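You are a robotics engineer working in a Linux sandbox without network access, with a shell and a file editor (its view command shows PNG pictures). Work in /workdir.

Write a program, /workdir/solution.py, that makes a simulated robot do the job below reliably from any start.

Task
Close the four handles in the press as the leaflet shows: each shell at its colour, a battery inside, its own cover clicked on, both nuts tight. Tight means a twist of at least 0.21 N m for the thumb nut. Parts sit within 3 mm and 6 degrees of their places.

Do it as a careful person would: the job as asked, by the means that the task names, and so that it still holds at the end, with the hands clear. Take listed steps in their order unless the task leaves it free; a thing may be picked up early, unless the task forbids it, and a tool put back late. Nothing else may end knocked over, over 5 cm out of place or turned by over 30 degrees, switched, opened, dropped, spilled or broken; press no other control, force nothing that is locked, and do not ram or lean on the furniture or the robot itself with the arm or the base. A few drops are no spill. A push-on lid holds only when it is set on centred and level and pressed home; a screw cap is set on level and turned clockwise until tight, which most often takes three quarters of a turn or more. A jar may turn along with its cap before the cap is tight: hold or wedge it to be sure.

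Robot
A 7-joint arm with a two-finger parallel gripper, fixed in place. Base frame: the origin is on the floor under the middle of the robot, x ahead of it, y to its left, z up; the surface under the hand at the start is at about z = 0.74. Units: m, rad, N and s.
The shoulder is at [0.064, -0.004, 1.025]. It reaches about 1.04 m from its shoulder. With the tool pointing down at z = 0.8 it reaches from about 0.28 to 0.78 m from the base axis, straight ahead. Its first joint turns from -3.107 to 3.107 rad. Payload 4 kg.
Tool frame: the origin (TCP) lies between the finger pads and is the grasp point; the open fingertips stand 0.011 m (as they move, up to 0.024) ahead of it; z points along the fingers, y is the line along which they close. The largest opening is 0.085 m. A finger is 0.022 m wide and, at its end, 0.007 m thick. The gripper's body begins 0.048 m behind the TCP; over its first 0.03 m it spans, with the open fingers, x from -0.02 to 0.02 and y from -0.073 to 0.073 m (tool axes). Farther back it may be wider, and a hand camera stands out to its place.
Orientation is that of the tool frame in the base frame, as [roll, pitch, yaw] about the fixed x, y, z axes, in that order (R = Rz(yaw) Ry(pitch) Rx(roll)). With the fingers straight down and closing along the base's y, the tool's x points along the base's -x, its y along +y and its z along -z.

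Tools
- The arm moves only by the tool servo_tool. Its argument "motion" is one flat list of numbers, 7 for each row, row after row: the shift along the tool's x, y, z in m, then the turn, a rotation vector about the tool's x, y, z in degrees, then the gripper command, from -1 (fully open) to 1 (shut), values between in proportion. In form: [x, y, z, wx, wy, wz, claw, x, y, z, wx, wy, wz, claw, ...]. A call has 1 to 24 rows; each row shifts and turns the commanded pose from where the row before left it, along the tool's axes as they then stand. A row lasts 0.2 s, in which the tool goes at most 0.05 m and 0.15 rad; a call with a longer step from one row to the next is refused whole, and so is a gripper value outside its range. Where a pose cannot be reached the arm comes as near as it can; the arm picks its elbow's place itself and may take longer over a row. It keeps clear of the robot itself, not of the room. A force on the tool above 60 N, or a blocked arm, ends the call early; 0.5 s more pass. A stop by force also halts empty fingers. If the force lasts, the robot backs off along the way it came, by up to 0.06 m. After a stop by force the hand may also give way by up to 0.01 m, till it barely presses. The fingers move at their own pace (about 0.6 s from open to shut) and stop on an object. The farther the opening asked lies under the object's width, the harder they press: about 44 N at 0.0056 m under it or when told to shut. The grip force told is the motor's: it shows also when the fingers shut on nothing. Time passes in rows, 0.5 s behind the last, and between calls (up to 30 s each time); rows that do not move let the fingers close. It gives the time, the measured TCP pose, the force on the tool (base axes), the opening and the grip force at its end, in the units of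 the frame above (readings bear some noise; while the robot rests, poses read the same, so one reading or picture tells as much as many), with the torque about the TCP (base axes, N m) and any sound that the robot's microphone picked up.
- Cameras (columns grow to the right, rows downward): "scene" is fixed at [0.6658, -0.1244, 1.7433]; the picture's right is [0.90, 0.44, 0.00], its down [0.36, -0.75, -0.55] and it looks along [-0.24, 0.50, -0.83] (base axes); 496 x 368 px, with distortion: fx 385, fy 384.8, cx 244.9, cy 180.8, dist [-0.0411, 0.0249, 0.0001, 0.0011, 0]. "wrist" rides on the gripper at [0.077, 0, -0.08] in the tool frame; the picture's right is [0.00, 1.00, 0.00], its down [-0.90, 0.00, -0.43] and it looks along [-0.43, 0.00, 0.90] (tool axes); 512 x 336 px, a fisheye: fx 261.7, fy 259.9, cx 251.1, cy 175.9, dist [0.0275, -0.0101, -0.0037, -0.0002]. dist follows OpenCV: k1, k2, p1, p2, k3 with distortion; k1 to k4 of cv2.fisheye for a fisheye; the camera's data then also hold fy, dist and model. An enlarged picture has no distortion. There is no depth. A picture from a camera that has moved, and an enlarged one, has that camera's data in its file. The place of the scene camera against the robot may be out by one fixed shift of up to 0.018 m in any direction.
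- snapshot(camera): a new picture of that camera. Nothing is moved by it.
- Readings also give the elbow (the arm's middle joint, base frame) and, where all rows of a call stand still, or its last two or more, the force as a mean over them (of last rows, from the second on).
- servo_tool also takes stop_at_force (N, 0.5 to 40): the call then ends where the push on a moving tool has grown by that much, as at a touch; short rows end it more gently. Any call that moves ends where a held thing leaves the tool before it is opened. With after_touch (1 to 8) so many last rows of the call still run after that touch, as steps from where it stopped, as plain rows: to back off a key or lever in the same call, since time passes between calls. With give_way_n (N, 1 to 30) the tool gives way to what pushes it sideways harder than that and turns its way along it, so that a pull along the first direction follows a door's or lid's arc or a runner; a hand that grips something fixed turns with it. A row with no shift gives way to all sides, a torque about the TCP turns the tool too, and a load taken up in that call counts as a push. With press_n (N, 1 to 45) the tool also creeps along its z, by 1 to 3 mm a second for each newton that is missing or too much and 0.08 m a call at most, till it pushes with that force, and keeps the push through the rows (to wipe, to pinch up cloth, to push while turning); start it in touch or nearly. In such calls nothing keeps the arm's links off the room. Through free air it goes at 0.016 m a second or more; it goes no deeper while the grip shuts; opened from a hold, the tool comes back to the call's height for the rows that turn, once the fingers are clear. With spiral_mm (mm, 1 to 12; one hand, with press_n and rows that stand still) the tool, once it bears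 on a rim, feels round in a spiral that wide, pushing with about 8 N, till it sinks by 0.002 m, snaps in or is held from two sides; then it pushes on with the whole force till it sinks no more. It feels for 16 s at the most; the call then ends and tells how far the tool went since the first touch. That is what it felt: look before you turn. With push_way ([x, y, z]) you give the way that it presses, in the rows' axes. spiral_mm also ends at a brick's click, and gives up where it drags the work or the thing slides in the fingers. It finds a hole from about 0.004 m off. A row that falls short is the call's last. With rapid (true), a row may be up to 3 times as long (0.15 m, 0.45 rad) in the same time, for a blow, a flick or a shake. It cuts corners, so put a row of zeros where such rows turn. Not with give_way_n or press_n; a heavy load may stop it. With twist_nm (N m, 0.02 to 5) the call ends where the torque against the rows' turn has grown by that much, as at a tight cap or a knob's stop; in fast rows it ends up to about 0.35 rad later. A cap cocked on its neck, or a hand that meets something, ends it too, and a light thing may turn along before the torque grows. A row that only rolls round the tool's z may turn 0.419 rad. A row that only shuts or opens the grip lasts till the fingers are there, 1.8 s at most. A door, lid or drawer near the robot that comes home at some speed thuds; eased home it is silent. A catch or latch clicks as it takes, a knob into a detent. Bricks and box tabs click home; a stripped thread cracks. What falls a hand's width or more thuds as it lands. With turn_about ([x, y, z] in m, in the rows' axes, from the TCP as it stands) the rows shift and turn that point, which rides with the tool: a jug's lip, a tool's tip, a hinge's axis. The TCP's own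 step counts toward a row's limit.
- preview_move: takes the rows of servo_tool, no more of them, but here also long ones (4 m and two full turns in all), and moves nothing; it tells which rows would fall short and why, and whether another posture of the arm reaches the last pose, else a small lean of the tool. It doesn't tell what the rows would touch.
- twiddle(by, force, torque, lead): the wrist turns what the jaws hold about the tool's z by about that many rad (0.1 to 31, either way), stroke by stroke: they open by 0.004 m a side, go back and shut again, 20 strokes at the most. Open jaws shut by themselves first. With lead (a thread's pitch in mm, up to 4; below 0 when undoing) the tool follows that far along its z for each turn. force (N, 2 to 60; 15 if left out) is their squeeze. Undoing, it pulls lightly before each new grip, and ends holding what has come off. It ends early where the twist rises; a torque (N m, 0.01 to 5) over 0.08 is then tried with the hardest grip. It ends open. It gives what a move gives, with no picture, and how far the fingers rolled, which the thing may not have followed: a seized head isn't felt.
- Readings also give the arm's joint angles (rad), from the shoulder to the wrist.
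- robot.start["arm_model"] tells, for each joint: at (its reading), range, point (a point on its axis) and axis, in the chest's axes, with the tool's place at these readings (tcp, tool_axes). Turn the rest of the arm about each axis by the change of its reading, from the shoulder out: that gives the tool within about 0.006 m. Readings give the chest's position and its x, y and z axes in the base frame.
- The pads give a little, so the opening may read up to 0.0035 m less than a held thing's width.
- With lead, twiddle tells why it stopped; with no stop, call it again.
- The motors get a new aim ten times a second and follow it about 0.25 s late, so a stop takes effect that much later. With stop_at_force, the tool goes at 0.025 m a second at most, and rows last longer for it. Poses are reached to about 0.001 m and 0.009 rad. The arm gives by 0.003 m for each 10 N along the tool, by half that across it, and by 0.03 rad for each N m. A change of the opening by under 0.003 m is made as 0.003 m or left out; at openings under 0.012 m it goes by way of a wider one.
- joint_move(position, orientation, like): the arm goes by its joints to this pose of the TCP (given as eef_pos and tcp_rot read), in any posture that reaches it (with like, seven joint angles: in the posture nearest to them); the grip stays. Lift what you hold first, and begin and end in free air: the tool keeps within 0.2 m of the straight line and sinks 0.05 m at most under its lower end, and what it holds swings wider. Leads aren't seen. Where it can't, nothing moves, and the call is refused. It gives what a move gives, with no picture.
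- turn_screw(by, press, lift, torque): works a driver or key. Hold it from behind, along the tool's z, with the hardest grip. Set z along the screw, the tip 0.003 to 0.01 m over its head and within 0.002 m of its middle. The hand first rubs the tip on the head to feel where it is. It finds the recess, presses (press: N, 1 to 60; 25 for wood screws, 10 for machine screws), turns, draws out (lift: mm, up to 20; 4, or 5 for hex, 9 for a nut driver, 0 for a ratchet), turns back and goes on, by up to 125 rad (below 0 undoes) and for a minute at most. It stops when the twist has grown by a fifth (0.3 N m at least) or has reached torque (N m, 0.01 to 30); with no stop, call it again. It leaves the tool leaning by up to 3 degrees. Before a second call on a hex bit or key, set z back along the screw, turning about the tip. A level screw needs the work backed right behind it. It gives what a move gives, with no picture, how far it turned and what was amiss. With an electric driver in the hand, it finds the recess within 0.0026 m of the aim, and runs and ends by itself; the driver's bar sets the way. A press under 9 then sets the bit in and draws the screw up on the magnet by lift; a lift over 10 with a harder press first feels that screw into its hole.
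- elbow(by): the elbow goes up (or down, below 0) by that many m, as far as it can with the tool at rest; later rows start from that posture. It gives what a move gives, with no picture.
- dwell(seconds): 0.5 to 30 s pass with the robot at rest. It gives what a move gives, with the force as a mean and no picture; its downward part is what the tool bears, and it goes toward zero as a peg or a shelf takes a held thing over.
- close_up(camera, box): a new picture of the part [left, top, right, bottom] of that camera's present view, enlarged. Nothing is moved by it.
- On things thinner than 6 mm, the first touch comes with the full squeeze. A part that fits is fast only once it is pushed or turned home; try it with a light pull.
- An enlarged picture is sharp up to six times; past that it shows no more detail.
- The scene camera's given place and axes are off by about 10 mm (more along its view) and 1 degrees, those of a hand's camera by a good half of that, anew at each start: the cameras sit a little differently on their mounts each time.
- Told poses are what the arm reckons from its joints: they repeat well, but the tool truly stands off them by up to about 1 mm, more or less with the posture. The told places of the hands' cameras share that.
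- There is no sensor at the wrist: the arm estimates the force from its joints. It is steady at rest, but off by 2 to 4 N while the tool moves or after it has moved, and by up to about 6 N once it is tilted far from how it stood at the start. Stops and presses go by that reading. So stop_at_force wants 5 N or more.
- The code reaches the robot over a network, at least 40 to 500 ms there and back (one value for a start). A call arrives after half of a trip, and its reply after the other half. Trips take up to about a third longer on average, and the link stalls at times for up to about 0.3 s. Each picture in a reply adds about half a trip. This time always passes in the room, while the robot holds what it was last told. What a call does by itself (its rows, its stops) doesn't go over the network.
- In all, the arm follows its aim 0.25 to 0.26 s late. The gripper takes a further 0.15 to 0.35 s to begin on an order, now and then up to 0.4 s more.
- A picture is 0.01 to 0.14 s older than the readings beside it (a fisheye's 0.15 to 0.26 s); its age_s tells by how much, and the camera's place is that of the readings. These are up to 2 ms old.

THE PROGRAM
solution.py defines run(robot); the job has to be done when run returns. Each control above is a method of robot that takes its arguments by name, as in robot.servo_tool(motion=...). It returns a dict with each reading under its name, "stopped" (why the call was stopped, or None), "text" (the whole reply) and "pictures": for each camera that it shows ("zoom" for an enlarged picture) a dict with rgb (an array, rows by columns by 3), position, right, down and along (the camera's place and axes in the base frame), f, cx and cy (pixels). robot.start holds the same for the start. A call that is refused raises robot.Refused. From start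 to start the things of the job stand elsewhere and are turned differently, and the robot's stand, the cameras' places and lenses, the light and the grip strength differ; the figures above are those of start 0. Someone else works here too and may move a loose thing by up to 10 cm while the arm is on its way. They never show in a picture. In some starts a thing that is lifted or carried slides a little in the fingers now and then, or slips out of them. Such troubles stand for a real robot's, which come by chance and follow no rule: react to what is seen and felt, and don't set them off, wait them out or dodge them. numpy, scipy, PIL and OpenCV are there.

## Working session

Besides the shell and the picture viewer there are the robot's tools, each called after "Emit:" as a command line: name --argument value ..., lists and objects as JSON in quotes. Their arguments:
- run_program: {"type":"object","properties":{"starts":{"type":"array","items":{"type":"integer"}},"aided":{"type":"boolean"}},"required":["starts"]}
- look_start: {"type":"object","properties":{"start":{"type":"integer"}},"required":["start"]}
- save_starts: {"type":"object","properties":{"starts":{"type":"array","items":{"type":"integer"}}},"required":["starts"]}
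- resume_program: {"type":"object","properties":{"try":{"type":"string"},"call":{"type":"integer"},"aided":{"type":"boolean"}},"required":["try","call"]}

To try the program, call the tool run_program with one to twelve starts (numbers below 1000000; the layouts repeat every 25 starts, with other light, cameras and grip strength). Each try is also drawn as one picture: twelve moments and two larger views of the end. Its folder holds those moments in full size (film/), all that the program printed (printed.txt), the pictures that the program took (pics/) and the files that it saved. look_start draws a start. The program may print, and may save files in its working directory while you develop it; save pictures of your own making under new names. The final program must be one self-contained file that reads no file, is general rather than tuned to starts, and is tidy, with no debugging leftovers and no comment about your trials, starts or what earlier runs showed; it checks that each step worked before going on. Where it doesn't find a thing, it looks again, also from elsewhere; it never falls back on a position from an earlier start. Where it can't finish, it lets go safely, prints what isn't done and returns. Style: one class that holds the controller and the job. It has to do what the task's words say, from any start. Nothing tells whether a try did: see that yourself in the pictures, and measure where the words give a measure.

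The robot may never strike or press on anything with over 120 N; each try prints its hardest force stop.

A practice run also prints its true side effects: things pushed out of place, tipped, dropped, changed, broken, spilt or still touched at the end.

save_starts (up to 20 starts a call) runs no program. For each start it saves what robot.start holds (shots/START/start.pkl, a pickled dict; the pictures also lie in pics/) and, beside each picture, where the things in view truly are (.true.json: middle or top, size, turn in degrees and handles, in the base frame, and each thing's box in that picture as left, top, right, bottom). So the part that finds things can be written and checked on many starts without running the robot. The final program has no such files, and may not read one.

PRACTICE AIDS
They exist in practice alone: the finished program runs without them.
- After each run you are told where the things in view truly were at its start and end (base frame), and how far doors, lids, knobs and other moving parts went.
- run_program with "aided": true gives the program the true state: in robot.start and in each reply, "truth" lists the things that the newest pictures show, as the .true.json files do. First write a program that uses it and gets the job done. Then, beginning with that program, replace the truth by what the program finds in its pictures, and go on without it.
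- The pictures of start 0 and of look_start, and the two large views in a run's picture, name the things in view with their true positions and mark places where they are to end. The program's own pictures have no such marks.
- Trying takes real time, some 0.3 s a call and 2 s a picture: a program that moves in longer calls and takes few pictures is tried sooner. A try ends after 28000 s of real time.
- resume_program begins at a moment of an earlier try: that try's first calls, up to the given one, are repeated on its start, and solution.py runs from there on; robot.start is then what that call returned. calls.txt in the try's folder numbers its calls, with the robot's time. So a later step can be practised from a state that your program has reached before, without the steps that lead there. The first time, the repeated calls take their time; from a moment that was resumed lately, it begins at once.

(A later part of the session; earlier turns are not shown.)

```bash
cd /workdir; cat src/f_grasps.py; sed -n 1,330p src/g_job.py
```

```text
# ---------------------------------------------------------------- ways to take hold

APPROACH = 60
HOLE_IN_SIGHT = 80
LET_GO = 14
TILTS = np.array([pose(rx=roll) @ pose(ry=-pitch) @ DOWN for roll in (0, -20, 20, -35, 35, -48, 48, -62, 62) for pitch in range(-50, 71, 10)])


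def grasp(x, y, height, turn, pitch, width, opening, cost, final):
    """A hold with the lowest corner of the fingertips at this height on the thing.

    A pitch lifts the camera's side of the hand. Only a final hold may bring a thing to its place."""
    T = pose(x, y, height + 11 * abs(np.sin(np.radians(pitch))), rz=turn) @ pose(ry=-pitch) @ DOWN @ pose(z=-fingertip(width))
    return Item(pose=T, height=height, width=width, opening=opening, final=final, hinge=None,
                cost=cost + abs(pitch) / 8 + max(20 + width - opening, 0) / 8)


@cache
def grasps(kind):
    """All holds on a kind of thing, the best first."""
    pitches = (0, 8, -8, 15, 22, 30, 38, 46, 52)
    holds = []
    if kind == 'shell':
        for x, height, turn, pitch, opening in product((-10, -20, -32, -40, 2, 14, 25), (9, 13, 16.5, 19), (0, 180),
                                                       pitches, (64, 56, 51)):
            holds.append(grasp(x, 0, height, turn, pitch, 44, opening, abs(x + 10) / 15 + (height - 9) ** 2 / 25 + turn / 90,
                               pitch < 20 and turn == 0))
        for pitch, turn in product(pitches[:7], (0, 180)):
            shift = 6 * np.tan(np.radians(pitch)) * (1 - turn / 90)
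            holds.append(grasp(-51.8, shift, 15, turn + 90, pitch, 1.5, 14, 6, False))
            holds += [grasp(x + shift, 21.2 * s, 15, turn, pitch, 1.5, 14, 7, False) for x, s in product((-10, -25), SIDES)]
    elif kind == 'battery':
        for x, height, turn, pitch, opening in product((0, -9, 9), (15, 11), (0, 180), pitches, (58, 50, 45)):
            holds.append(grasp(x, 0, height, turn, pitch, 38, opening, abs(x) / 6 + (15 - height) / 2, pitch < 20))
        for y, height, turn, pitch, opening in product((0, -6, 6), (12, 16), (-90, 90), pitches, (73, 65, 60)):
            holds.append(grasp(0, y, height, turn, pitch, 53, opening, 1 + abs(y) / 6 + (height - 12) / 2, False))
    elif kind == 'cover':
        for x, height, turn, pitch, opening in product((-5, -12, 4, -20), (-2, 0.6), (0, 180), pitches[:6], (62, 55, 51)):
            holds.append(grasp(x, 0, height, turn, pitch, 44, opening, abs(x + 5) / 10 + 2 * (height > 0) + turn / 90,
                               turn == 0))
        holds += [grasp(-15.4, 0, 0.6, turn, pitch, 71, FULLY_OPEN, 8, False) for turn, pitch in product((-90, 90), pitches[:3])]
    elif kind == 'bar':
        for x, turn, opening in product((0, -12, 12, -25, 25), (0, 180), (42, 32)):
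            holds.append(grasp(x, 0, 5, turn, 0, 22, opening, abs(x) / 5, True))
    else:
        for turn, height, pitch, opening in product(range(0, 360, 15), (3, 7), pitches, (52, 42)):
            holds.append(grasp(0, 0, height, turn, pitch, 32, opening, (height - 3) / 2, pitch == 0))
    return sorted(holds, key=lambda hold: hold.cost)


def landings(kind, hold):
    """The ways to let a held thing go just over the table, the tool tilted in many ways, and what each costs.

    The thing comes to lie on the face that is under its middle. The right way up is best."""
    tools = np.concatenate([TILTS, hold.pose[None]])
    lying = tools @ inv(hold.pose)
    up, half = lying[:, 2, :3], np.array(KINDS[kind].size) / 2
    axes = np.tile(np.eye(3), (len(up), 1, 1))
    if kind == 'nut':
        axes = np.swapaxes(pose(rz=np.degrees(np.arctan2(up[:, 1], up[:, 0])))[:, :3, :3], 1, 2)
    lean = np.sum(axes * up[:, None], 2) / half
    each, (second, first) = np.arange(len(up)), np.argsort(abs(lean))[:, 1:].T
    face = axes[each, first] * np.sign(lean[each, first])[:, None]
    topple = np.degrees(np.arccos(np.clip(np.sum(face * up, 1), -1, 1)))
    foot = moved(lying, body(kind))[..., 2].min(1)
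    drop = np.maximum(foot - moved(tools, hand_outline(round(hold.width) + LET_GO))[..., 2].min(1) - 2, 0)
    fall = (lying @ middle(kind))[:, 2, 3] - foot - half[first]
    tilt = np.degrees(np.arccos(-tools[:, 2, 2].clip(-1, 1)))
    costs = (np.where(first < 2, 14, np.where(face[:, 2] > 0, 0, 32)) + 9 * (lean[each, second] / lean[each, first]) ** 2
             + topple / 15 + fall / 5 + drop / 2.5 + tilt / 30 + 99 * (tilt > 72))
    return Item(tools=raised(tools, drop - foot), faces=face, topples=topple, drops=drop, costs=costs)


def chord(kind, T):
    """How far a thing's surface lies over its middle."""
    return np.min(np.divide(KINDS[kind].size, 2 * abs(T[2, :3]) + 1e-6))


def tips_on(point, turn):
    """The pose of the tool with the shut fingertips on a point."""
    return pose(*point[:3, 3], rz=turn) @ DOWN @ pose(z=-fingertip(0))


def rough_holds(thing):
    """Holds across a thing that lies anyhow. Where the fingers close askew on it, it turns about a hinge."""
    kind, holds = thing.kind, []
    size, centre = np.array(KINDS[kind].size), thing.pose @ middle(kind)
    top = chord(kind, centre)
    axes = [(sign * centre[:3, k], size[k]) for k, sign in product(range(3), SIDES) if size[k] < 60]
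    if kind == 'nut':
        axes = axes[4:] + [(T[:3, 1], size[1]) for T in alike(kind, centre)]
    alongs = {'shell': (-8, -26, 12), 'cover': (-8, -26, 8, 26), 'battery': (0, -12, 12), 'bar': (0, -20, 20), 'nut': (0,)}[kind]
    for (axis, width), along, pitch in product(axes, alongs, (0,) if kind == 'bar' else (0, -15, 15, -30, 30, -45, 45)):
        slope = np.degrees(np.arcsin(axis[2].clip(-1, 1)))
        if abs(slope) > (12 if width == 32 else 52) or along and width == size[0]:
            continue
        hinge = inv(thing.pose) @ pose(*(centre @ pose(along))[:3, 3], rz=np.degrees(np.arctan2(-axis[0], axis[1])))
        after = None
        for bite in [bite for bite in (22, 16, 11, 7.5, 5.3) if bite < 2 * top + 3]:
            hold = grasp(11 * np.cos(np.radians(pitch)) * np.sign(pitch) * (bite < 11), 0, top - bite, 0, pitch, width, width, 0, False)
            if after is None:
                after = landings(kind, Item(pose=hinge @ pose(rx=slope) @ hold.pose, width=width)).costs.min()
            for roll, gap in product({np.clip(slope, -25, 25), np.clip(slope, -8, 8)}, (26, 16, 9)):
                span = np.ptp(body(kind) @ (hinge @ pose(rx=roll))[:3, 1])
                cost = (4 + after + abs(pitch) / 15 + abs(along) / 15 + abs(slope - roll) / 8 + (26 - gap) / 6
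                        + max(top + 4 - bite, 0) / (1 if width == 32 else 3))
                holds.append(Item(pose=hinge @ pose(rx=roll) @ hold.pose, width=width, opening=min(round(span) + gap, FULLY_OPEN),
                                  final=False, hinge=hinge, askew=slope - roll, cost=cost))
    return holds


def as_gripped(kind, hold, width):
    """The hold that the fingers have got, going by their opening, or None."""
    if hold.hinge is None:
        return hold if abs(width - hold.width) < 3.5 else None
    turns = np.array([hold.askew, 0, hold.askew - 90 * np.sign(hold.askew)])
    tools = hold.hinge @ pose(rx=turns) @ inv(hold.hinge) @ hold.pose
    gaps = abs(np.ptp(moved(inv(tools), body(kind))[..., 1], axis=1) - width - 1)
    best = np.argmin(gaps + [0, 1, 2])
    return Item(**{**vars(hold), 'pose': tools[best], 'width': round(width)}) if gaps[best] < 6 else None


def alike(kind, T):
    """The poses in which a thing looks as it does at T."""
    return T @ pose(rz=np.arange(0, 360, KINDS[kind].turn or 15))


def workable(arm, T):
    """Whether the tool reaches T and can come down to it from above."""
    return reachable(arm, T) & reachable(arm, raised(T, APPROACH))


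def twist_cost(arm, T):
    return (joint_angles(arm, T)[..., 6] / 2) ** 2


def hand_clears(ground, T, hold, opening):
    return all(headroom(ground, T, hand_points(span, 4)) > 0.5 for span in (hold.width, opening))


def release_pose(kind, place, hold):
    """The tool's pose for letting go. A battery is let go with the fingertips just over the shell's rim."""
    return raised(place @ hold, max(26.5 - moved(hold, hand_points(38, 4))[:, 2].min(), 0) if kind == 'battery' else 0)


# ---------------------------------------------------------------- the controller and the job

class HandlePressJob:
    """Drives the robot through the leaflet's steps, checking each of them."""

    def __init__(self, robot):
        self.robot, self.state = robot, robot.start
        self.arm = arm_measures(robot.start)
        self.mount, self.bias = np.eye(4), np.zeros(3)
        self.aim = self.tool()
        self.camera = inv(self.aim) @ make_view(robot.start['pictures']['wrist']).told
        self.opening = FULLY_OPEN
        self.press = self.leaflet = self.held = self.lost = None
        self.things, self.fixtures, self.rest, self.table, self.nests, self.tried = [], [], [], [], [], []
        self.snaps = self.misses = 0

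    # ------------------------------------------------------------ moving

    def tool(self):
        """The tool's measured pose."""
        T = pose(*1000 * np.array(self.state['eef_pos']) + self.bias)
        T[:3, :3] = Rotation.from_euler('xyz', self.state['tcp_rot']).as_matrix()
        return T

    def width(self):
        return 1000 * self.state['grip_width']

    def servo(self, poses=(), rest=0, **options):
        """Takes the tool through poses, a row for each, and rests. Gives the reason if it was stopped."""
        chain = [self.aim, *poses]
        chain += chain[-1:] * rest
        claw = 1 - 2 * self.opening / FULLY_OPEN
        rows = [[*vector(inv(A) @ B) / [1000, 1000, 1000, 1, 1, 1], claw] for A, B in zip(chain, chain[1:])]
        for first in range(0, len(rows), 24):
            self.state = self.robot.servo_tool(motion=np.ravel(rows[first:first + 24]).tolist(), **options)
            self.snaps += 'snap' in str(self.state.get('heard'))
            if self.state['stopped']:
                self.aim = self.tool()
                return self.state['stopped']
        self.aim = chain[-1]
        return None

    def settle(self):
        """At rest in free air the commanded pose is where the tool is."""
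        miss = vector(inv(self.aim) @ self.tool())
        if norm(miss[:3]) > 1.5 or norm(miss[3:]) > 0.7:
            self.aim = self.tool()

    def straight(self, T, rest=0, shift=ROW_SHIFT, **options):
        return self.servo(waypoints(route(self.arm, self.aim, T), shift), rest, **options)

    def swing(self, T):
        """Goes to T by the joints, into the posture with the elbow up."""
        try:
            self.state = self.robot.joint_move(position=((T[:3, 3] - self.bias) / 1000).tolist(),
                                               orientation=Rotation.from_matrix(T[:3, :3]).as_euler('xyz').tolist(),
                                               like=joint_angles(self.arm, T).tolist())
        except self.robot.Refused:
            return False
        self.aim = T
        self.servo(rest=1)
        self.settle()
        return True

    def obstacles(self, but=None):
        return self.fixtures + self.rest + [body(t.kind, t.pose) for t in self.things if t is not but and t.state != 'held']

    def moving_points(self):
        """Points on the hand and on what it holds."""
        if not self.held:
            return hand_points(self.opening, 8)
        return np.vstack([hand_points(self.held.hold.width, 8), moved(self.held.in_hand, skin(self.held.kind))])

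    def over(self, T, least=APPROACH):
        """The lowest pose straight over T from which the hand and its load are free to travel."""
        ground, points = height_map(self.press, self.obstacles(), 10), self.moving_points()
        while least < 130 and headroom(ground, raised(T, least), points) < 10 and reachable(self.arm, raised(T, least + 4), 0.1):
            least += 4
        return raised(T, least)

    def twisted(self):
        """Whether the wrist has turned over or the elbow has swung aside."""
        return abs(self.state['joint angles'][4]) > 1.5 or abs(self.state['joint angles'][2]) > 1.25

    def untwist(self):
        """Brings the arm back into its usual posture, high up in front of the press."""
        homes = [self.viewpoint(self.press @ pose(-120), 320, turn, pitch) for pitch, turn in product((15, 40), (0, -60, 60))]
        self.straight(raised(self.aim, 40))
        self.straight(pose(*homes[0][:3, 3] - self.aim[:3, 3]) @ self.aim, rest=1)
        self.settle()
        return any(map(self.swing, homes))

    def clear_way(self, T):
        """The lowest way to T that clears all that is known."""
        ground, points = height_map(self.press, self.obstacles(), 10), self.moving_points()
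        best = None
        for lift, pull in sorted(product((0, 20, 40, 70, 110), (0, 40, 90, 160)), key=sum):
            way = route(self.arm, self.aim, T, lift, pull)
            poses = waypoints(way, 10, 4)
            room = headroom(ground, np.array([self.aim, *poses]), points)
            lack = max(min(8, room[0] - 1, room[-1] - 1) - room.min(), 0) + np.sum(~reachable(self.arm, poses, 0.2))
            if best is None or lack < best[0]:
                best = lack, way
            if lack == 0:
                break
        return best[1]

    def travel(self, T):
        """Goes to T through free air. Gives the reason if it was stopped."""
        for _ in range(2):
            if self.twisted():
                self.untwist()
            stopped = self.servo(waypoints(self.clear_way(T), CARRY_SHIFT if self.held else ROW_SHIFT), rest=2)
            if stopped:
                return stopped
            self.settle()
            if not self.twisted() or abs(self.state['joint angles'][5]) < 0.6:
                break
        return None

    def set_fingers(self, opening):
        self.opening = opening
        self.servo(rest=3)

    # ------------------------------------------------------------ looking

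    def look(self, at=None):
        """A picture from the wrist, enlarged round these points if any."""
        if at is None:
            picture = self.robot.snapshot(camera='wrist')['pictures']['wrist']
        else:
            lens = self.robot.start['pictures']['wrist']
            uv = pixels(lens, moved(inv(self.tool() @ self.camera @ self.mount), at))
            limit = np.array(lens['rgb'].shape[1::-1])
            half = np.clip(np.ptp(uv, axis=0).max() / 2 + 12, 60, 145)
            centre = np.clip((uv.min(0) + uv.max(0)) / 2, half, limit - half)
            box = np.r_[centre - half, centre + half].astype(int).tolist()
            picture = self.robot.close_up(camera='wrist', box=box)['pictures']['zoom']
        view = make_view(picture, self.mount)
        view.tool = self.tool()
        grow = np.array([-1, 1, 0, 0, 0, 1])
        return without(view, [moved(view.tool, block(*b + grow)) for b in finger_blocks(self.width())])

    def viewpoint(self, target, distance, turn=0, pitch=15):
        """A reachable tool pose from which the wrist camera sees the target's origin clear of the fingers."""
        sight = CAMERA_PLACE + distance * np.array([-np.sin(0.35), 0, np.cos(0.35)])
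        poses = (pose(*target[:3, 3], rz=bearing(self.arm, target) + turn) @ pose(ry=-pitch - np.array([0, 5, -8, 10, -15, 18, 25, 35]))
                 @ DOWN @ pose(*-sight))
        clear = headroom(height_map(pose(*target[:3, 3]), self.fixtures, 10), poses, hand_points(FULLY_OPEN, 8)) > 10
        return poses[np.argmax(2 * clear + reachable(self.arm, poses))]

    def look_from(self, *viewpoint):
        self.opening = FULLY_OPEN
        self.travel(self.viewpoint(*viewpoint))
        return self.look()

    def locate_press(self):
        """Finds the press and gives the wrist's picture of it from above."""
        level_with_plate = pose(z=TABLE_Z + PLATE_HEIGHT)
        guess = find_press(make_view(self.robot.start['pictures']['scene']), level_with_plate @ pose(400, 100), 650)
        sweep = [level_with_plate @ pose(rz=angle) @ pose(550) for angle in (45, 0, -45, 90, -90)]
        for target in ([] if guess is None else [guess]) + sweep:
            target = pose(*target[:2, 3], level_with_plate[2, 3])
            if self.swing(self.viewpoint(target, 370)):
                view = self.look()
                self.press = find_press(view, target, 330)
                if self.press is not None:
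                    self.press[2, 3] = level_with_plate[2, 3]
                    return view
        raise RuntimeError('the press was not found')

    def survey(self):
        """Finds the press, the true seat of the wrist camera, the leaflet and the loose things."""
        views = [self.locate_press()]
        self.fixtures = press_bodies(self.press) + leaflet_bodies(self.press @ pose(130, 0, -PLATE_HEIGHT))
        for spread in (1, 0.7, 1.2):
            for x, y, distance, turn, pitch in ((20, -330, 350, 0, 15), (0, -60, 210, -55, 0), (20, -50, 220, 0, 25),
                                                (0, 50, 200, 0, -5), (0, 60, 210, 55, 0), (20, 330, 350, 0, 15)):
                views.append(self.look_from(self.press @ pose(x, y * spread), distance, turn * spread, pitch))
            seat = calibrate(views, self.press)
            if seat:
                break
        else:
            raise RuntimeError('the press could not be measured')
        self.press, self.mount = seat.press, seat.mount
        self.align_readings(views)
        views = [remounted(view, self.mount) for view in views]
        self.nests = [Item(colour=colour, y=y, shell=self.press @ pose(0, y) @ SHELL_IN_NEST)
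                      for colour, y in zip(read_labels(views, self.press), NEST_Y)]
        self.leaflet = find_leaflet(views, self.press)
        if self.leaflet is not None:
            self.fixtures = press_bodies(self.press) + leaflet_bodies(self.leaflet)
            self.table += [moved(self.leaflet, LEAFLET[:2])]
        self.table += [moved(self.press, PLATE)]
        for view in (views[-1], views[1], views[0]):
            self.observe(view)
        self.search(lambda: all(len(self.loose(kind)) >= KINDS[kind].count for kind in KINDS))
        covers = [cover.pose for cover in sorted(self.loose('cover'), key=lambda cover: cover.blur) if cover.pose[2, 3] > TABLE_Z + 6]
        self.rest = rest_bodies(covers) if covers else []

    def align_readings(self, views):
        """Finds the fixed shift between the told poses of the tool and those of its camera."""
        terms = np.vstack([np.c_[np.eye(3), view.tool[:3, :3]] for view in views])
        shifts = np.concatenate([view.told[:3, 3] - view.tool[:3, 3] for view in views])
        self.bias, self.camera[:3, 3] = np.linalg.lstsq(terms, shifts, rcond=None)[0].reshape(2, 3)
        self.aim = pose(*self.bias) @ self.aim

    def loose(self, kind):
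        return [thing for thing in self.things if thing.kind == kind and thing.state == 'loose']

    def forget(self, thing):
        thing.state = 'gone'
        self.things = [t for t in self.things if t is not thing]

    def observe(self, view):
        """Brings the list of loose things up to date with what a picture shows."""
        fixed = [moved(self.press, PLATE)] + [body(t.kind, t.pose) for t in self.things if t.state == 'placed']
        view = without(view, fixed + ([] if self.leaflet is None else [moved(self.leaflet, LEAFLET)]))
        for thing in [thing for kind in KINDS for thing in self.loose(kind)]:
            spec = KINDS[thing.kind]
            shown = edge_points(view, spec.shape, thing.pose).shown
            if shown > 0.3 and obliqueness(view, thing.pose) < 42 and not thing.tumbled:
                fit, blur = follow(view, thing), pixel_size(view, thing.pose) / shown ** 2
                if fit.share > 0.85 * spec.share:
                    if blur < 1.2 * thing.blur and thing.kind != 'bar':
                        thing.pose, thing.blur = fit.pose, blur
                elif shown > 0.6:
                    self.forget(thing)
        table_z = self.press[2, 3] - PLATE_HEIGHT
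        reach = (view.pose[2, 3] - table_z) / -view.pose[2, 2]
        window = pose(*(view.pose[:2, 3] + reach * view.pose[:2, 2]), table_z)
        for kind in KINDS:
            if sum(thing.kind == kind and thing.state == 'placed' for thing in self.things) < KINDS[kind].count:
                rest = without(view, [body(t.kind, t.pose, 1) for t in self.things])
                for thing in find_things(rest, kind, window, min(0.9 * reach, 330)):
                    self.take_note(thing)

    def take_note(self, thing):
        """Adds a thing that was newly seen, in place of what was known of it."""
        x, y, _ = moved(inv(self.press), thing.pose[:3, 3])[0]
        if not (-330 < x < 330 and abs(y) < 640):
            return
        for old in self.loose(thing.kind):
            if apart(old.pose, thing.pose) < 25 or thing.colour != 'black' and old.colour == thing.colour:
                self.forget(old)
        self.things.append(thing)
        self.table.append(body(thing.kind, thing.pose))

    def wanted(self, kind):
        """The loose things of a kind that have a place to go to."""
        return [thing for thing in self.loose(kind) if self.place_for(thing)]

    def look_round(self, T):
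        self.observe(self.look_from(pose(*T[:2, 3], self.press[2, 3]), 270))

    def search(self, enough):
        """Looks over the table from more and more sides until enough is seen. Tells whether it was."""
        for (distance, turn), place in product(((290, 0), (240, 40)), SEARCH_PLACES):
            if not enough():
                self.observe(self.look_from(self.press @ pose(*place), distance, turn))
        return bool(enough())

    def examine(self, lost, near, close):
        """The best fit of a thing that may lie anyhow round a point, from three sides, wide or close."""
        kind, views = lost.kind, []
        reach = KINDS[kind].size[0] / 2 + 25
        for turn in (-110, 0, 110) if self.state['joint angles'][6] < 0 else (110, 0, -110):
            self.opening = FULLY_OPEN
            self.travel(self.viewpoint(near, 230 if close else 270, turn, -8))
            view = self.look(moved(level(near), block(-reach, reach, -reach, reach, -20, 20)) if close and kind != 'bar' else None)
            views.append(view if self.leaflet is None else without(view, [moved(self.leaflet, LEAFLET)]))
        known = [(moved(self.press, PLATE), 'steel')] + [(moved(self.press, label(nest.y)), nest.colour) for nest in self.nests]
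        known += [(points, 'black') for points in self.rest]
        known += [(moved(t.pose, points), t.colour) for t in sorted(self.things, key=lambda t: t.pose[2, 3])
                  for points, look in SKETCHES[t.kind] if look == 'own']
        known += [(moved(self.press, points), 'black' if contrast else 'steel') for points, contrast in PRESS if is_solid(points)]
        ground = height_map(self.press, press_bodies(self.press) + self.rest
                            + [body(t.kind, t.pose) for t in self.things if (t.kind, t.state) != ('shell', 'placed')], 0)
        guesses = scattered(kind, ground, near, 15, 3000) if close else scattered(kind, ground, near, 135, 24000)
        fit = find_stray(views, kind, lost.colour, known, ground, np.concatenate([guesses, [near @ inv(middle(kind))]]))
        fit.views = views
        return fit

    def hunt(self, lost):
        """Looks for a thing that may have fallen: where it was lost, then farther and farther off. Gives it, or None."""
        places = sorted((self.press @ pose(*place) for place in SEARCH_PLACES), key=lambda place: apart(place, lost.pose))
        best = Item(score=0.45, pose=None)
        for place in [pose(*lost.pose[:2, 3], self.press[2, 3])] + places:
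            lead = self.examine(lost, place, close=False)
            if lead.score > 0.35:
                fit = self.examine(lost, lead.pose @ middle(lost.kind), close=True)
                if fit.score > best.score:
                    best, best.views = fit, lead.views
            if best.score > 0.58:
                break
        if best.pose is None:
            return None
        flat = laid_flat(lost.kind, best.pose, self.press[2, 3] - PLATE_HEIGHT)
        off = vector(inv(flat) @ best.pose)
        free = (headroom(height_map(self.press, self.obstacles(), 1), flat, skin(lost.kind)) > -0.5
                and norm(off[:3]) < 8 and norm(off[3:]) < 15)
        thing = loose_thing(lost.kind, lost.colour, flat if free else best.pose, 0, not free or flat[2, 2] < 0.9)
        self.take_note(thing)
        self.observe(best.views[1])
        return thing

    # ------------------------------------------------------------ planning

    def place_for(self, thing):
        """The nearest open place that a thing belongs in, or None."""
        places = {
            'shell': [(nest, nest.shell) for nest in self.nests if nest.colour == thing.colour],
            'battery': [(nest, nest.shell @ BATTERY_IN_SHELL) for nest in self.nests],
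            'cover': [(nest, nest.shell @ COVER_ON_SHELL) for nest in self.nests if nest.colour == thing.colour],
            'bar': [(None, self.press @ BAR_ON_STUDS)],
            'nut': [(None, self.press @ pose(x, y, NUT_ON_TIP)) for x, y in STUDS],
        }
        placed = [t for t in self.things if t.kind == thing.kind and t.state == 'placed']
        for nest, T in sorted(places[thing.kind], key=lambda place: apart(place[1], thing.pose)):
            if all(apart(t.pose, T) > 20 for t in placed):
                return Item(nest=nest, pose=T)
        return None

    def delivery(self, kind, place, hold, posts):
        """The turn of its place into which a thing can be put with this hold, or None."""
        goals = alike(kind, place.pose)
        tools = release_pose(kind, goals, hold.pose)
        for k in np.argsort(twist_cost(self.arm, tools))[:3]:
            if workable(self.arm, tools[k]) and hand_clears(posts, tools[k], hold, hold.width + 8):
                return goals[k]
```

```bash
cd /workdir; sed -n 331,790p src/g_job.py
```

```text
        return None

    def plan(self, thing):
        """The best hold on a thing, and the pose that it can be brought to with it, if any."""
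        place = self.place_for(thing)
        holds = (grasps(thing.kind) if thing.pose[2, 2] > 0.85 else []) + (rough_holds(thing) if thing.tumbled else [])
        tools = thing.pose @ np.array([hold.pose for hold in holds])
        costs = np.array([hold.cost for hold in holds]) + twist_cost(self.arm, tools)
        for T in self.tried:
            costs += 3 * (norm((tools - T)[:, :3] * [40, 40, 40, 1], axis=(1, 2)) < 9)
        costs[~workable(self.arm, tools)] = np.inf
        grounds = [height_map(self.press, self.obstacles(but=thing), margin) for margin in (1, 2, 4, 7)]
        posts = height_map(self.press, press_bodies(self.press), 2)
        best = Item(thing=thing, cost=np.inf)
        for k in np.argsort(costs):
            if costs[k] >= best.cost:
                break
            hold = holds[k]
            room = sum(1 for _ in takewhile(lambda ground: hand_clears(ground, tools[k], hold, hold.opening), grounds))
            grazes = thing.tumbled and not room and hand_clears(grounds[0], raised(tools[k], 2.5), hold, hold.opening)
            cost = costs[k] + (16 if grazes else np.inf, 9, 3.5, 0.7, 0)[room]
            if cost < best.cost:
                goal = self.delivery(thing.kind, place, hold, posts) if hold.final else None
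                cost += 6 * (goal is None)
                if cost < best.cost:
                    best = Item(thing=thing, hold=hold, place=place, goal=goal, cost=cost)
        return best

    def on_table(self, points, overhang=0):
        """Whether points lie over the part of the table on which things have been seen."""
        known = cv2.convexHull(np.float32(np.vstack(self.table)[:, :2]))
        return all(cv2.pointPolygonTest(known, point[:2].tolist(), True) > -overhang for point in points)

    def way_out(self, thing):
        """Where to set the fingertips on a thing and how to shift it for the best hold, or None."""
        kind, start, best = thing.kind, thing.pose, Item(cost=np.inf)
        ground = height_map(self.press, self.obstacles(but=thing), 0)
        sunk = np.minimum(clearances(ground, start, skin(kind)), 0).mean()
        top = raised(start @ middle(kind), chord(kind, start))
        tools = tips_on(top, bearing(self.arm, top) + np.array([0, 45, -45, 90]))
        for distance, angle in product((25, 50, 80, 110), np.radians(np.arange(0, 360, 22.5) + heading(self.press))):
            shift = distance * np.array([np.cos(angle), np.sin(angle)])
            steps = pose(*np.outer(shift, np.linspace(0, 1, 12)))
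            jam = sunk - np.minimum(clearances(ground, steps @ start, skin(kind)), 0).mean(1).min()
            tool = next((T for T in tools if workable(self.arm, steps @ T).all()
                         and headroom(ground, steps @ T, hand_points(0, 4)).min() > 1), None)
            if tool is not None and jam < 1 and self.on_table(body(kind, steps[-1] @ start), 15):
                thing.pose = steps[-1] @ start
                cost = min(self.plan(thing).cost, 60) + distance / 15 + 30 * jam
                if cost < best.cost:
                    best = Item(cost=cost, tool=tool, shift=shift)
        thing.pose = start
        return best if best.cost < np.inf else None

    def free_spot(self, thing):
        """Where and how to let the held thing go on the table, so that it can then be taken in a better hold."""
        kind, hold = thing.kind, Item(pose=inv(thing.in_hand), width=thing.hold.width)
        again = next(hold for hold in grasps(kind) if hold.height > 0)
        x, y, turn = np.meshgrid(np.arange(-260, 140, 20), np.arange(-500, 501, 20), np.arange(0, 360, 15))
        grid = self.press @ pose(x.ravel(), y.ravel(), -PLATE_HEIGHT, rz=turn.ravel())
        ways = landings(kind, hold)
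        for k in np.argsort(ways.costs)[:12]:
            held = ways.tools[k] @ thing.in_hand
            corners = body(kind, held)
            edge = pose(*corners[corners[:, 2] < corners[:, 2].min() + 1].mean(0))
            lying = raised(edge @ turning(held[:3, :3] @ ways.faces[k], [0, 0, 1]) @ inv(edge) @ held, -ways.drops[k])
            spots = grid @ pose(*-(lying @ middle(kind))[:2, 3])
            foot = np.vstack([moved(T, skin(kind)) for T in (held, lying)]) * [1, 1, 0] + [0, 0, 1]
            tools, later = spots @ ways.tools[k], spots @ pose(*lying[:2, 3], rz=heading(lying)) @ again.pose
            costs = (norm(spots[:, :2, 3] - thing.pose[:2, 3], axis=1) / 200 + norm(spots[:, :2, 3] - self.press[:2, 3], axis=1) / 300
                     + twist_cost(self.arm, tools) + twist_cost(self.arm, later))
            order = np.argsort(costs)
            order = order[(workable(self.arm, tools) & workable(self.arm, raised(later, 25)))[order]]
            for margin, overhang in ((30, -25), (20, 0), (12, 0), (8, 10), (5, 20), (3, 30))[2 * (ways.topples[k] < 5):]:
                ground = height_map(self.press, self.obstacles(), margin)
                hand = height_map(self.press, self.obstacles(), min(margin, 12))
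                for n in order[headroom(ground, spots[order], foot[::2]) > 0]:
                    if (self.on_table(body(kind, spots[n] @ lying), overhang)
                            and hand_clears(hand, raised(tools[n], 3), hold, hold.width + LET_GO)
                            and hand_clears(hand, later[n], again, again.opening)):
                        return Item(tool=tools[n], lying=spots[n] @ lying, drop=ways.drops[k], gentle=ways.costs[k] < 3.5)
        return None

    # ------------------------------------------------------------ taking and putting

    def raise_elbow(self):
        """Brings the elbow back up if it has drifted to the side."""
        if abs(self.state['joint angles'][2]) > 0.4:
            self.state = self.robot.elbow(by=0.3)
            self.servo(rest=1)
            self.settle()

    def look_closely(self, plan):
        """Looks at a thing from over its hold. Tells whether it still lies there."""
        thing = plan.thing
        self.opening = max(plan.hold.opening, 56)
        toward_hole = pose(HOLE_IN_SIGHT if thing.kind == 'bar' else 0)
        if self.travel(self.over(thing.pose @ plan.hold.pose @ toward_hole)):
            return False
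        self.raise_elbow()
        view = self.look()
        self.observe(view)
        fit = follow(view, thing)
        if (thing.state != 'loose' or fit.share < 0.8 * KINDS[thing.kind].share
                or thing.kind == 'bar' and not colour_of(view, 'bar', fit.pose)):
            self.forget(thing)
            self.look_round(thing.pose)
            return False
        thing.pose = raised(fit.pose, max(self.press[2, 3] - PLATE_HEIGHT - fit.pose[2, 3], 0))
        return True

    def take(self, plan):
        """Grips and lifts a thing. Tells whether it is held."""
        thing, hold = plan.thing, plan.hold
        T = thing.pose @ hold.pose
        start = self.over(T)
        if norm(vector(inv(self.aim) @ start)) > 12:
            self.travel(start)
        if abs(self.opening - hold.opening) > 8:
            self.set_fingers(hold.opening)
        self.opening = hold.opening
        self.tried.append(T)
        bite = body(thing.kind, thing.pose)[:, 2].max() - moved(T, hand_outline(hold.width))[:, 2].min()
        self.straight(backed(T, min(bite + 8, 45)), rest=1)
        self.straight(T, stop_at_force=12)
        if self.tool()[2, 3] < T[2, 3] + (5 if thing.tumbled else 3):
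            self.set_fingers(0)
            got = as_gripped(thing.kind, hold, self.width())
            if got:
                x, _, z = (inv(T) @ self.tool())[:3, 3]
                thing.state, thing.hold, thing.in_hand, self.held = 'held', got, pose(-x, 0, -z) @ inv(got.pose), thing
                if not (thing.tumbled and self.straight(raised(T, 15), stop_at_force=20)):
                    self.straight(self.over(T, 35), shift=20)
                    return self.holding()
                self.held = None
            self.set_fingers(hold.opening)
        self.straight(backed(self.aim, 15))
        self.straight(start, rest=1)
        self.settle()
        self.lose_sight(thing, thing.pose)
        return False

    def lose_sight(self, thing, near, misfit=False):
        """Notes that a thing has to be looked for. A misfit was found not to sit in its place."""
        self.forget(thing)
        self.lost = Item(kind=thing.kind, colour=thing.colour, pose=near, misfit=misfit)

    def holding(self):
        """Whether the thing is still in the fingers. If not, the hand gets clear."""
        if self.held and (abs(self.width() - self.held.hold.width) > 4 or 'left' in (self.state['stopped'] or '')):
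            self.lose_sight(self.held, self.aim)
            self.held = None
            self.set_fingers(min(round(self.width()) + 10, FULLY_OPEN))
            self.straight(self.over(self.aim, 20))
        return self.held is not None

    def measure_in_hand(self, view):
        """Measures how the held thing sits in the fingers. Tells whether it was made out."""
        thing, pivot = self.held, self.held.hold.pose @ pose(z=fingertip(self.held.hold.width) - 6)
        shape, T = close_shape(thing.kind), view.tool @ thing.in_hand
        free = np.array({'bar': (0, 1, 0, 1, 0, 1), 'nut': (1, 1, 1, 1, 1, 0)}.get(thing.kind, (1,) * 6))
        spread = free * [3, 0.5, 2, 0.7, 3, 0.7]
        fits = [fine_fit([view], shape, T, spread, reaches=(6, 4, 3), pivot=pivot)]
        if fits[0].share < 0.95:
            for wide in (1, 2.5):
                start = rough_fit([view], shape, T, wide * free * [6, 0.4, 4, 0, 8, 0.4], (6, 3, 1.5), 3000, pivot)
                fits.append(fine_fit([view], shape, start, spread, reaches=(6, 4, 3), pivot=pivot))
        fit = max(fits, key=lambda fit: fit.share)
        if fit.share > 0.55:
            thing.in_hand = inv(view.tool) @ fit.pose
        return fit.share > 0.55

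    def press_shift(self, view):
        """How far the press seems shifted from this posture, as a pose to put before what is known of it."""
        near = [body(t.kind, view.tool @ t.in_hand if t.state == 'held' else t.pose, 1) for t in self.things]
        fit = fine_fit([without(view, near)], PRESS, self.press, [0.7, 0.7, 0.5, 0, 0, 0.15], reaches=(5, 3, 2.5))
        return fit.pose @ inv(self.press) if fit.share > 0.6 and apart(fit.pose, self.press) < 1.1 else np.eye(4)

    def look_at_place(self, kind, goal):
        around = moved(level(goal), lattice(-45, 45, -45, 45, 0, 0, 45))
        return self.look(np.vstack([around] + ([body(kind, self.tool() @ self.held.in_hand)] if self.held else [])
                                   + [body(kind, goal)]))

    def release(self, T, gap=8):
        """Opens the fingers on the held thing, which is then at T, and lifts the hand clear."""
        thing, self.held = self.held, None
        thing.state, thing.pose, thing.tumbled, thing.blur = 'loose', T, False, np.inf
        self.set_fingers(thing.hold.width + gap)
        if abs(self.aim[2, 1]) > 0.2:
            self.straight(backed(self.aim, 45), shift=10)
        self.straight(self.over(self.aim, 45), rest=2, shift=25)
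        self.settle()

    def set_aside(self, doubtful):
        """Sets the held thing down on the table, the right way up if that can be."""
        thing = self.held
        if thing.hold.hinge is None:
            self.measure_in_hand(self.look(body(thing.kind, self.tool() @ thing.in_hand)))
        spot = self.free_spot(thing) or Item(tool=thing.pose @ inv(thing.in_hand), lying=thing.pose, drop=0, gentle=False)
        self.travel(self.over(spot.tool, 30))
        if self.holding():
            self.straight(raised(spot.tool, 20), shift=CARRY_SHIFT)
            self.straight(raised(spot.tool, max(-4, -spot.drop - 2.5)), stop_at_force=7)
        if self.holding():
            self.release(spot.lying, LET_GO)
            if doubtful or not spot.gentle or thing.hold.hinge is not None:
                self.lose_sight(thing, spot.lying)

    def touch(self, T):
        """Sets the shut fingertips down on something, with the tool at about T."""
        self.set_fingers(0)
        self.straight(raised(T, 10))
        self.straight(raised(T, -4), stop_at_force=7)

    def rise(self, height):
        self.aim = self.tool()
        self.straight(raised(self.aim, height), rest=2, shift=25)
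        self.settle()

    def slide(self, T, shift):
        """Draws a thing along under the fingertips."""
        self.touch(T)
        self.servo(rest=3, press_n=8)
        steps = np.linspace(0, 1, int(norm(shift) / 8) + 2)[1:]
        self.servo(pose(*np.outer(shift, steps)) @ self.aim, rest=2, press_n=8)
        self.rise(45)

    def drag_out(self, thing):
        """Draws a thing that gives no hold to where it does. Tells whether there was a way."""
        way = self.way_out(thing)
        if way:
            self.opening = 0
            self.travel(self.over(way.tool))
            self.slide(way.tool, way.shift)
            self.lose_sight(thing, pose(*way.shift) @ thing.pose)
        return way is not None

    def insert(self, goal):
        """Brings the held thing into its place, feeling for the bottom. Tells whether it got there."""
        thing = self.held
        kind = thing.kind
        entry, slack = {'shell': (38, 2.5), 'battery': (18, 2.5), 'cover': (12, 4.5), 'bar': (25, 3), 'nut': (4, 2.5)}[kind]
        for nudge in (0,) if kind == 'bar' else (0, 0, 0.8, -0.8):
            self.travel(self.over(release_pose(kind, goal, inv(thing.in_hand)), entry + 8))
            if not self.holding():
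                return False
            view = self.look_at_place(kind, goal)
            if not self.measure_in_hand(view):
                return False
            hold = Item(pose=inv(thing.in_hand), width=thing.hold.width)
            T = release_pose(kind, self.press_shift(view) @ goal @ pose(nudge), hold.pose)
            posts = height_map(self.press, press_bodies(self.press), 0)
            if self.twisted() or not reachable(self.arm, T, 0.15) or not hand_clears(posts, raised(T, 1.5), hold, hold.width + 6):
                return False
            start = self.aim
            self.straight(raised(T, entry), rest=2, shift=15)
            if not self.holding():
                return False
            self.straight(raised(T, 0 if kind == 'battery' else -3), stop_at_force=7 if kind == 'nut' else 11)
            for _ in range(3):
                if kind == 'bar' and self.tool()[2, 3] > T[2, 3] + slack:
                    self.servo(rest=3, press_n=10, spiral_mm=4)
            if not self.holding():
                return False
            if self.tool()[2, 3] < T[2, 3] + slack and (kind != 'nut' or self.start_thread()):
                return True
            self.straight(raised(self.aim, start[2, 3] - self.aim[2, 3]), rest=1, shift=20)
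            self.settle()
        return False

    def start_thread(self):
        """Turns the held nut onto its stud. Tells whether it then withstands a light pull."""
        self.servo(self.aim @ pose(rz=np.linspace(0, 100, 8)[1:]), rest=1, press_n=5)
        self.aim = seated = self.tool()
        self.servo([raised(seated, 4.5)], rest=2)
        caught = self.tool()[2, 3] < seated[2, 3] + 2.2
        if caught:
            self.servo([raised(seated, 1)], rest=1)
        return caught

    def inspect(self, kind, goal):
        """Where a thing that should be at the goal is seen, as the press is known. None if it isn't seen."""
        view = self.look_at_place(kind, goal)
        shift, shape = self.press_shift(view), close_shape(kind)
        spread = np.array({'bar': (0, 1, 1.5, 0, 1, 0.5), 'nut': (0.15, 0.15, 1.5, 0, 0, 0)}.get(kind, (1.5, 1, 1.5, 1, 2, 1.5)))
        fits = [fine_fit([view], shape, shift @ goal, spread, reaches=(6, 4, 3))]
        for height, wide in ((0, np.array([3, 2, 0, 0, 0, 2])), (6, 5)):
            if max(fit.share for fit in fits) < (0.95 if kind in ('battery', 'nut') else 0.8):
                start = rough_fit([view], shape, raised(shift @ goal, height), wide * spread, (6, 3, 1.5), 4000)
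                fits.append(fine_fit([view], shape, start, 2 * spread, reaches=(6, 4, 3)))
        fit = max(fits, key=lambda fit: fit.share)
        return inv(shift) @ fit.pose if fit.share > 0.55 else None

    def sits(self, thing, goal):
        """Whether the thing is seen to sit in its place. Notes where it is."""
        T = self.inspect(thing.kind, goal)
        if T is None:
            return False
        thing.pose = T
        play, height = {'battery': (5, 2.5), 'cover': (2.8, 4), 'bar': (2.8, 4)}.get(thing.kind, (2.8, 2.5))
        return apart(T, goal) < play and -8 < T[2, 3] - goal[2, 3] < height and slant(T) < 4

    # ------------------------------------------------------------ the steps of the leaflet

    def centre(self, battery, goal):
        """Draws a battery to the middle of its pocket with the fingertips. Tells whether it lies there."""
        for _ in range(3):
            if apart(battery.pose, goal) > 1.6:
                self.slide(tips_on(raised(battery.pose, 24), heading(self.press)), 1.1 * (goal - battery.pose)[:2, 3])
                self.set_fingers(48)
                if not self.sits(battery, goal):
                    return False
        return True

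    def click(self, goal):
        """Presses a cover home with the fingertips. Tells whether it clicked."""
        self.touch(tips_on(goal @ pose(-8, 0, 6), heading(self.press)))
        for force in (18, 30, 45):
            if not self.snaps:
                self.servo(rest=8, press_n=force)
        self.rise(60)
        return self.snaps > 0

    def turn_nut(self):
        """Turns the nut between the fingers for a minute at most and lifts the hand. Tells whether it grew tight."""
        self.state = self.robot.twiddle(by=31, force=15, torque=NUT_TORQUE, lead=1.25)
        tight = 'torque' in (self.state['stopped'] or '')
        self.opening = 48
        self.rise(45)
        roll = np.degrees(self.state['joint angles'][6])
        self.servo(self.aim @ pose(rz=np.linspace(0, roll, 24)[1:]), rest=1)
        self.raise_elbow()
        return tight

    def tighten(self, nut, goal):
        """Screws a nut that stands on its stud down. Tells whether it is tight and seen to bear on the bar."""
        hold, tight = grasps('nut')[0], False
        tools = alike('nut', goal) @ hold.pose
        T = tools[twist_cost(self.arm, tools).argmin()]
        for _ in range(8):
            self.opening = hold.opening
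            self.travel(self.over(T, 50))
            seen = self.inspect('nut', goal)
            if seen is None or apart(seen, goal) > 3:
                return False
            nut.pose = seen
            if tight and seen[2, 3] < goal[2, 3] + 1.5:
                return True
            self.straight(raised(T, 30))
            self.straight(raised(T, max(nut.pose[2, 3] - goal[2, 3], 0) + 1), stop_at_force=12)
            tight = self.turn_nut()
        raise RuntimeError('a nut would not screw down')

    def finish(self, thing, place, goal):
        """Checks a thing that has been put in its place and makes it fast there."""
        if thing.kind == 'nut':
            done = self.tighten(thing, raised(goal, NUT_ON_BAR - NUT_ON_TIP))
        else:
            done = self.sits(thing, goal)
        if done and thing.kind == 'battery':
            done = self.centre(thing, goal)
        if done and thing.kind == 'cover':
            done = self.click(goal)
        if done and thing.kind == 'shell':
            place.nest.shell = goal @ pose(*np.clip((inv(goal) @ thing.pose)[:2, 3], -0.7, 0.7))
        if done:
            thing.state = 'placed'
        else:
            self.lose_sight(thing, goal, misfit=True)

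    def fit_one(self, plan):
        """Takes one thing to its place, or to a spot from which it can be."""
        thing = plan.thing
        if not thing.tumbled:
            if not self.look_closely(plan):
                return
            plan = self.plan(thing)
        self.snaps, self.misses = 0, self.misses + 1
        if plan.cost == np.inf or not self.take(plan):
            return
        self.misses = 0
        if plan.goal is not None and self.insert(plan.goal):
            if thing.kind == 'nut':
                thing.state, thing.pose, self.held = 'loose', plan.goal, None
                self.turn_nut()
            else:
                self.release(plan.goal)
            self.finish(thing, plan.place, plan.goal)
        elif self.held:
            self.set_aside(doubtful=plan.goal is not None)

    def recover(self):
        """Looks for the thing that was lost and tells whether it was found. If it has fallen into its place, it stays there."""
        lost, self.lost = self.lost, None
        thing = self.hunt(lost)
        place = thing and not lost.misfit and self.place_for(thing)
        if place:
            goal = min(alike(thing.kind, place.pose), key=lambda T: norm(vector(inv(T) @ thing.pose)[3:]))
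            off = vector(inv(goal) @ thing.pose)
            if norm(off[:2]) < 10 and -12 < off[2] < 7 and norm(off[3:]) < 20:
                tools = alike(thing.kind, goal) @ grasps(thing.kind)[0].pose
                self.opening = 56
                self.travel(self.over(tools[twist_cost(self.arm, tools).argmin()]))
                self.finish(thing, place, goal)
        return thing is not None

    def missing(self, kind):
        return KINDS[kind].count - sum(thing.kind == kind and thing.state == 'placed' for thing in self.things)

    def fit_all(self, kind):
        for _ in range(6 * KINDS[kind].count + 24):
            if self.lost:
                self.recover()
            elif not self.missing(kind):
                return
            elif self.search(lambda: self.wanted(kind)):
                tumbled = [thing for thing in self.wanted(kind) if thing.tumbled]
                plan = min(map(self.plan, tumbled or self.wanted(kind)), key=lambda plan: plan.cost)
                if (plan.cost == np.inf or self.misses > 2) and self.drag_out(plan.thing):
                    self.misses = 0
                elif plan.cost == np.inf:
                    raise RuntimeError(f'no hold was found on a {kind}')
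                else:
                    self.fit_one(plan)
            else:
                done = [thing.colour for thing in self.things if thing.kind == kind]
                colour = {'battery': 'black', 'bar': 'red', 'nut': 'black'}.get(kind) or min(HUES, key=done.count)
                self.lost = Item(kind=kind, colour=colour, pose=self.press, misfit=False)
                if not self.recover():
                    raise RuntimeError(f'a {kind} was not found')
        if self.missing(kind):
            raise RuntimeError(f'a {kind} could not be put in its place')

    def run(self):
        try:
            self.survey()
            for kind in KINDS:
                self.fit_all(kind)
            for nut in [thing for thing in self.things if thing.kind == 'nut' and thing.state == 'placed']:
                if not self.tighten(nut, level(nut.pose)):
                    nut.state = 'loose'
                    raise RuntimeError('a nut was not seen to bear on the bar')
            print('Done: four handles are closed and clamped, and both nuts are tight.')
        except (RuntimeError, self.robot.Refused) as trouble:
            print(f'Stopped, as {trouble}. Not done:', ', '.join(f'{self.missing(kind)} x {kind}' for kind in KINDS if self.missing(kind)))
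            if self.held:
                self.set_aside(doubtful=False)
        if self.press is not None:
            self.opening = FULLY_OPEN
            self.travel(self.viewpoint(self.press @ pose(-120), 300))


def run(robot):
    HandlePressJob(robot).run()
```

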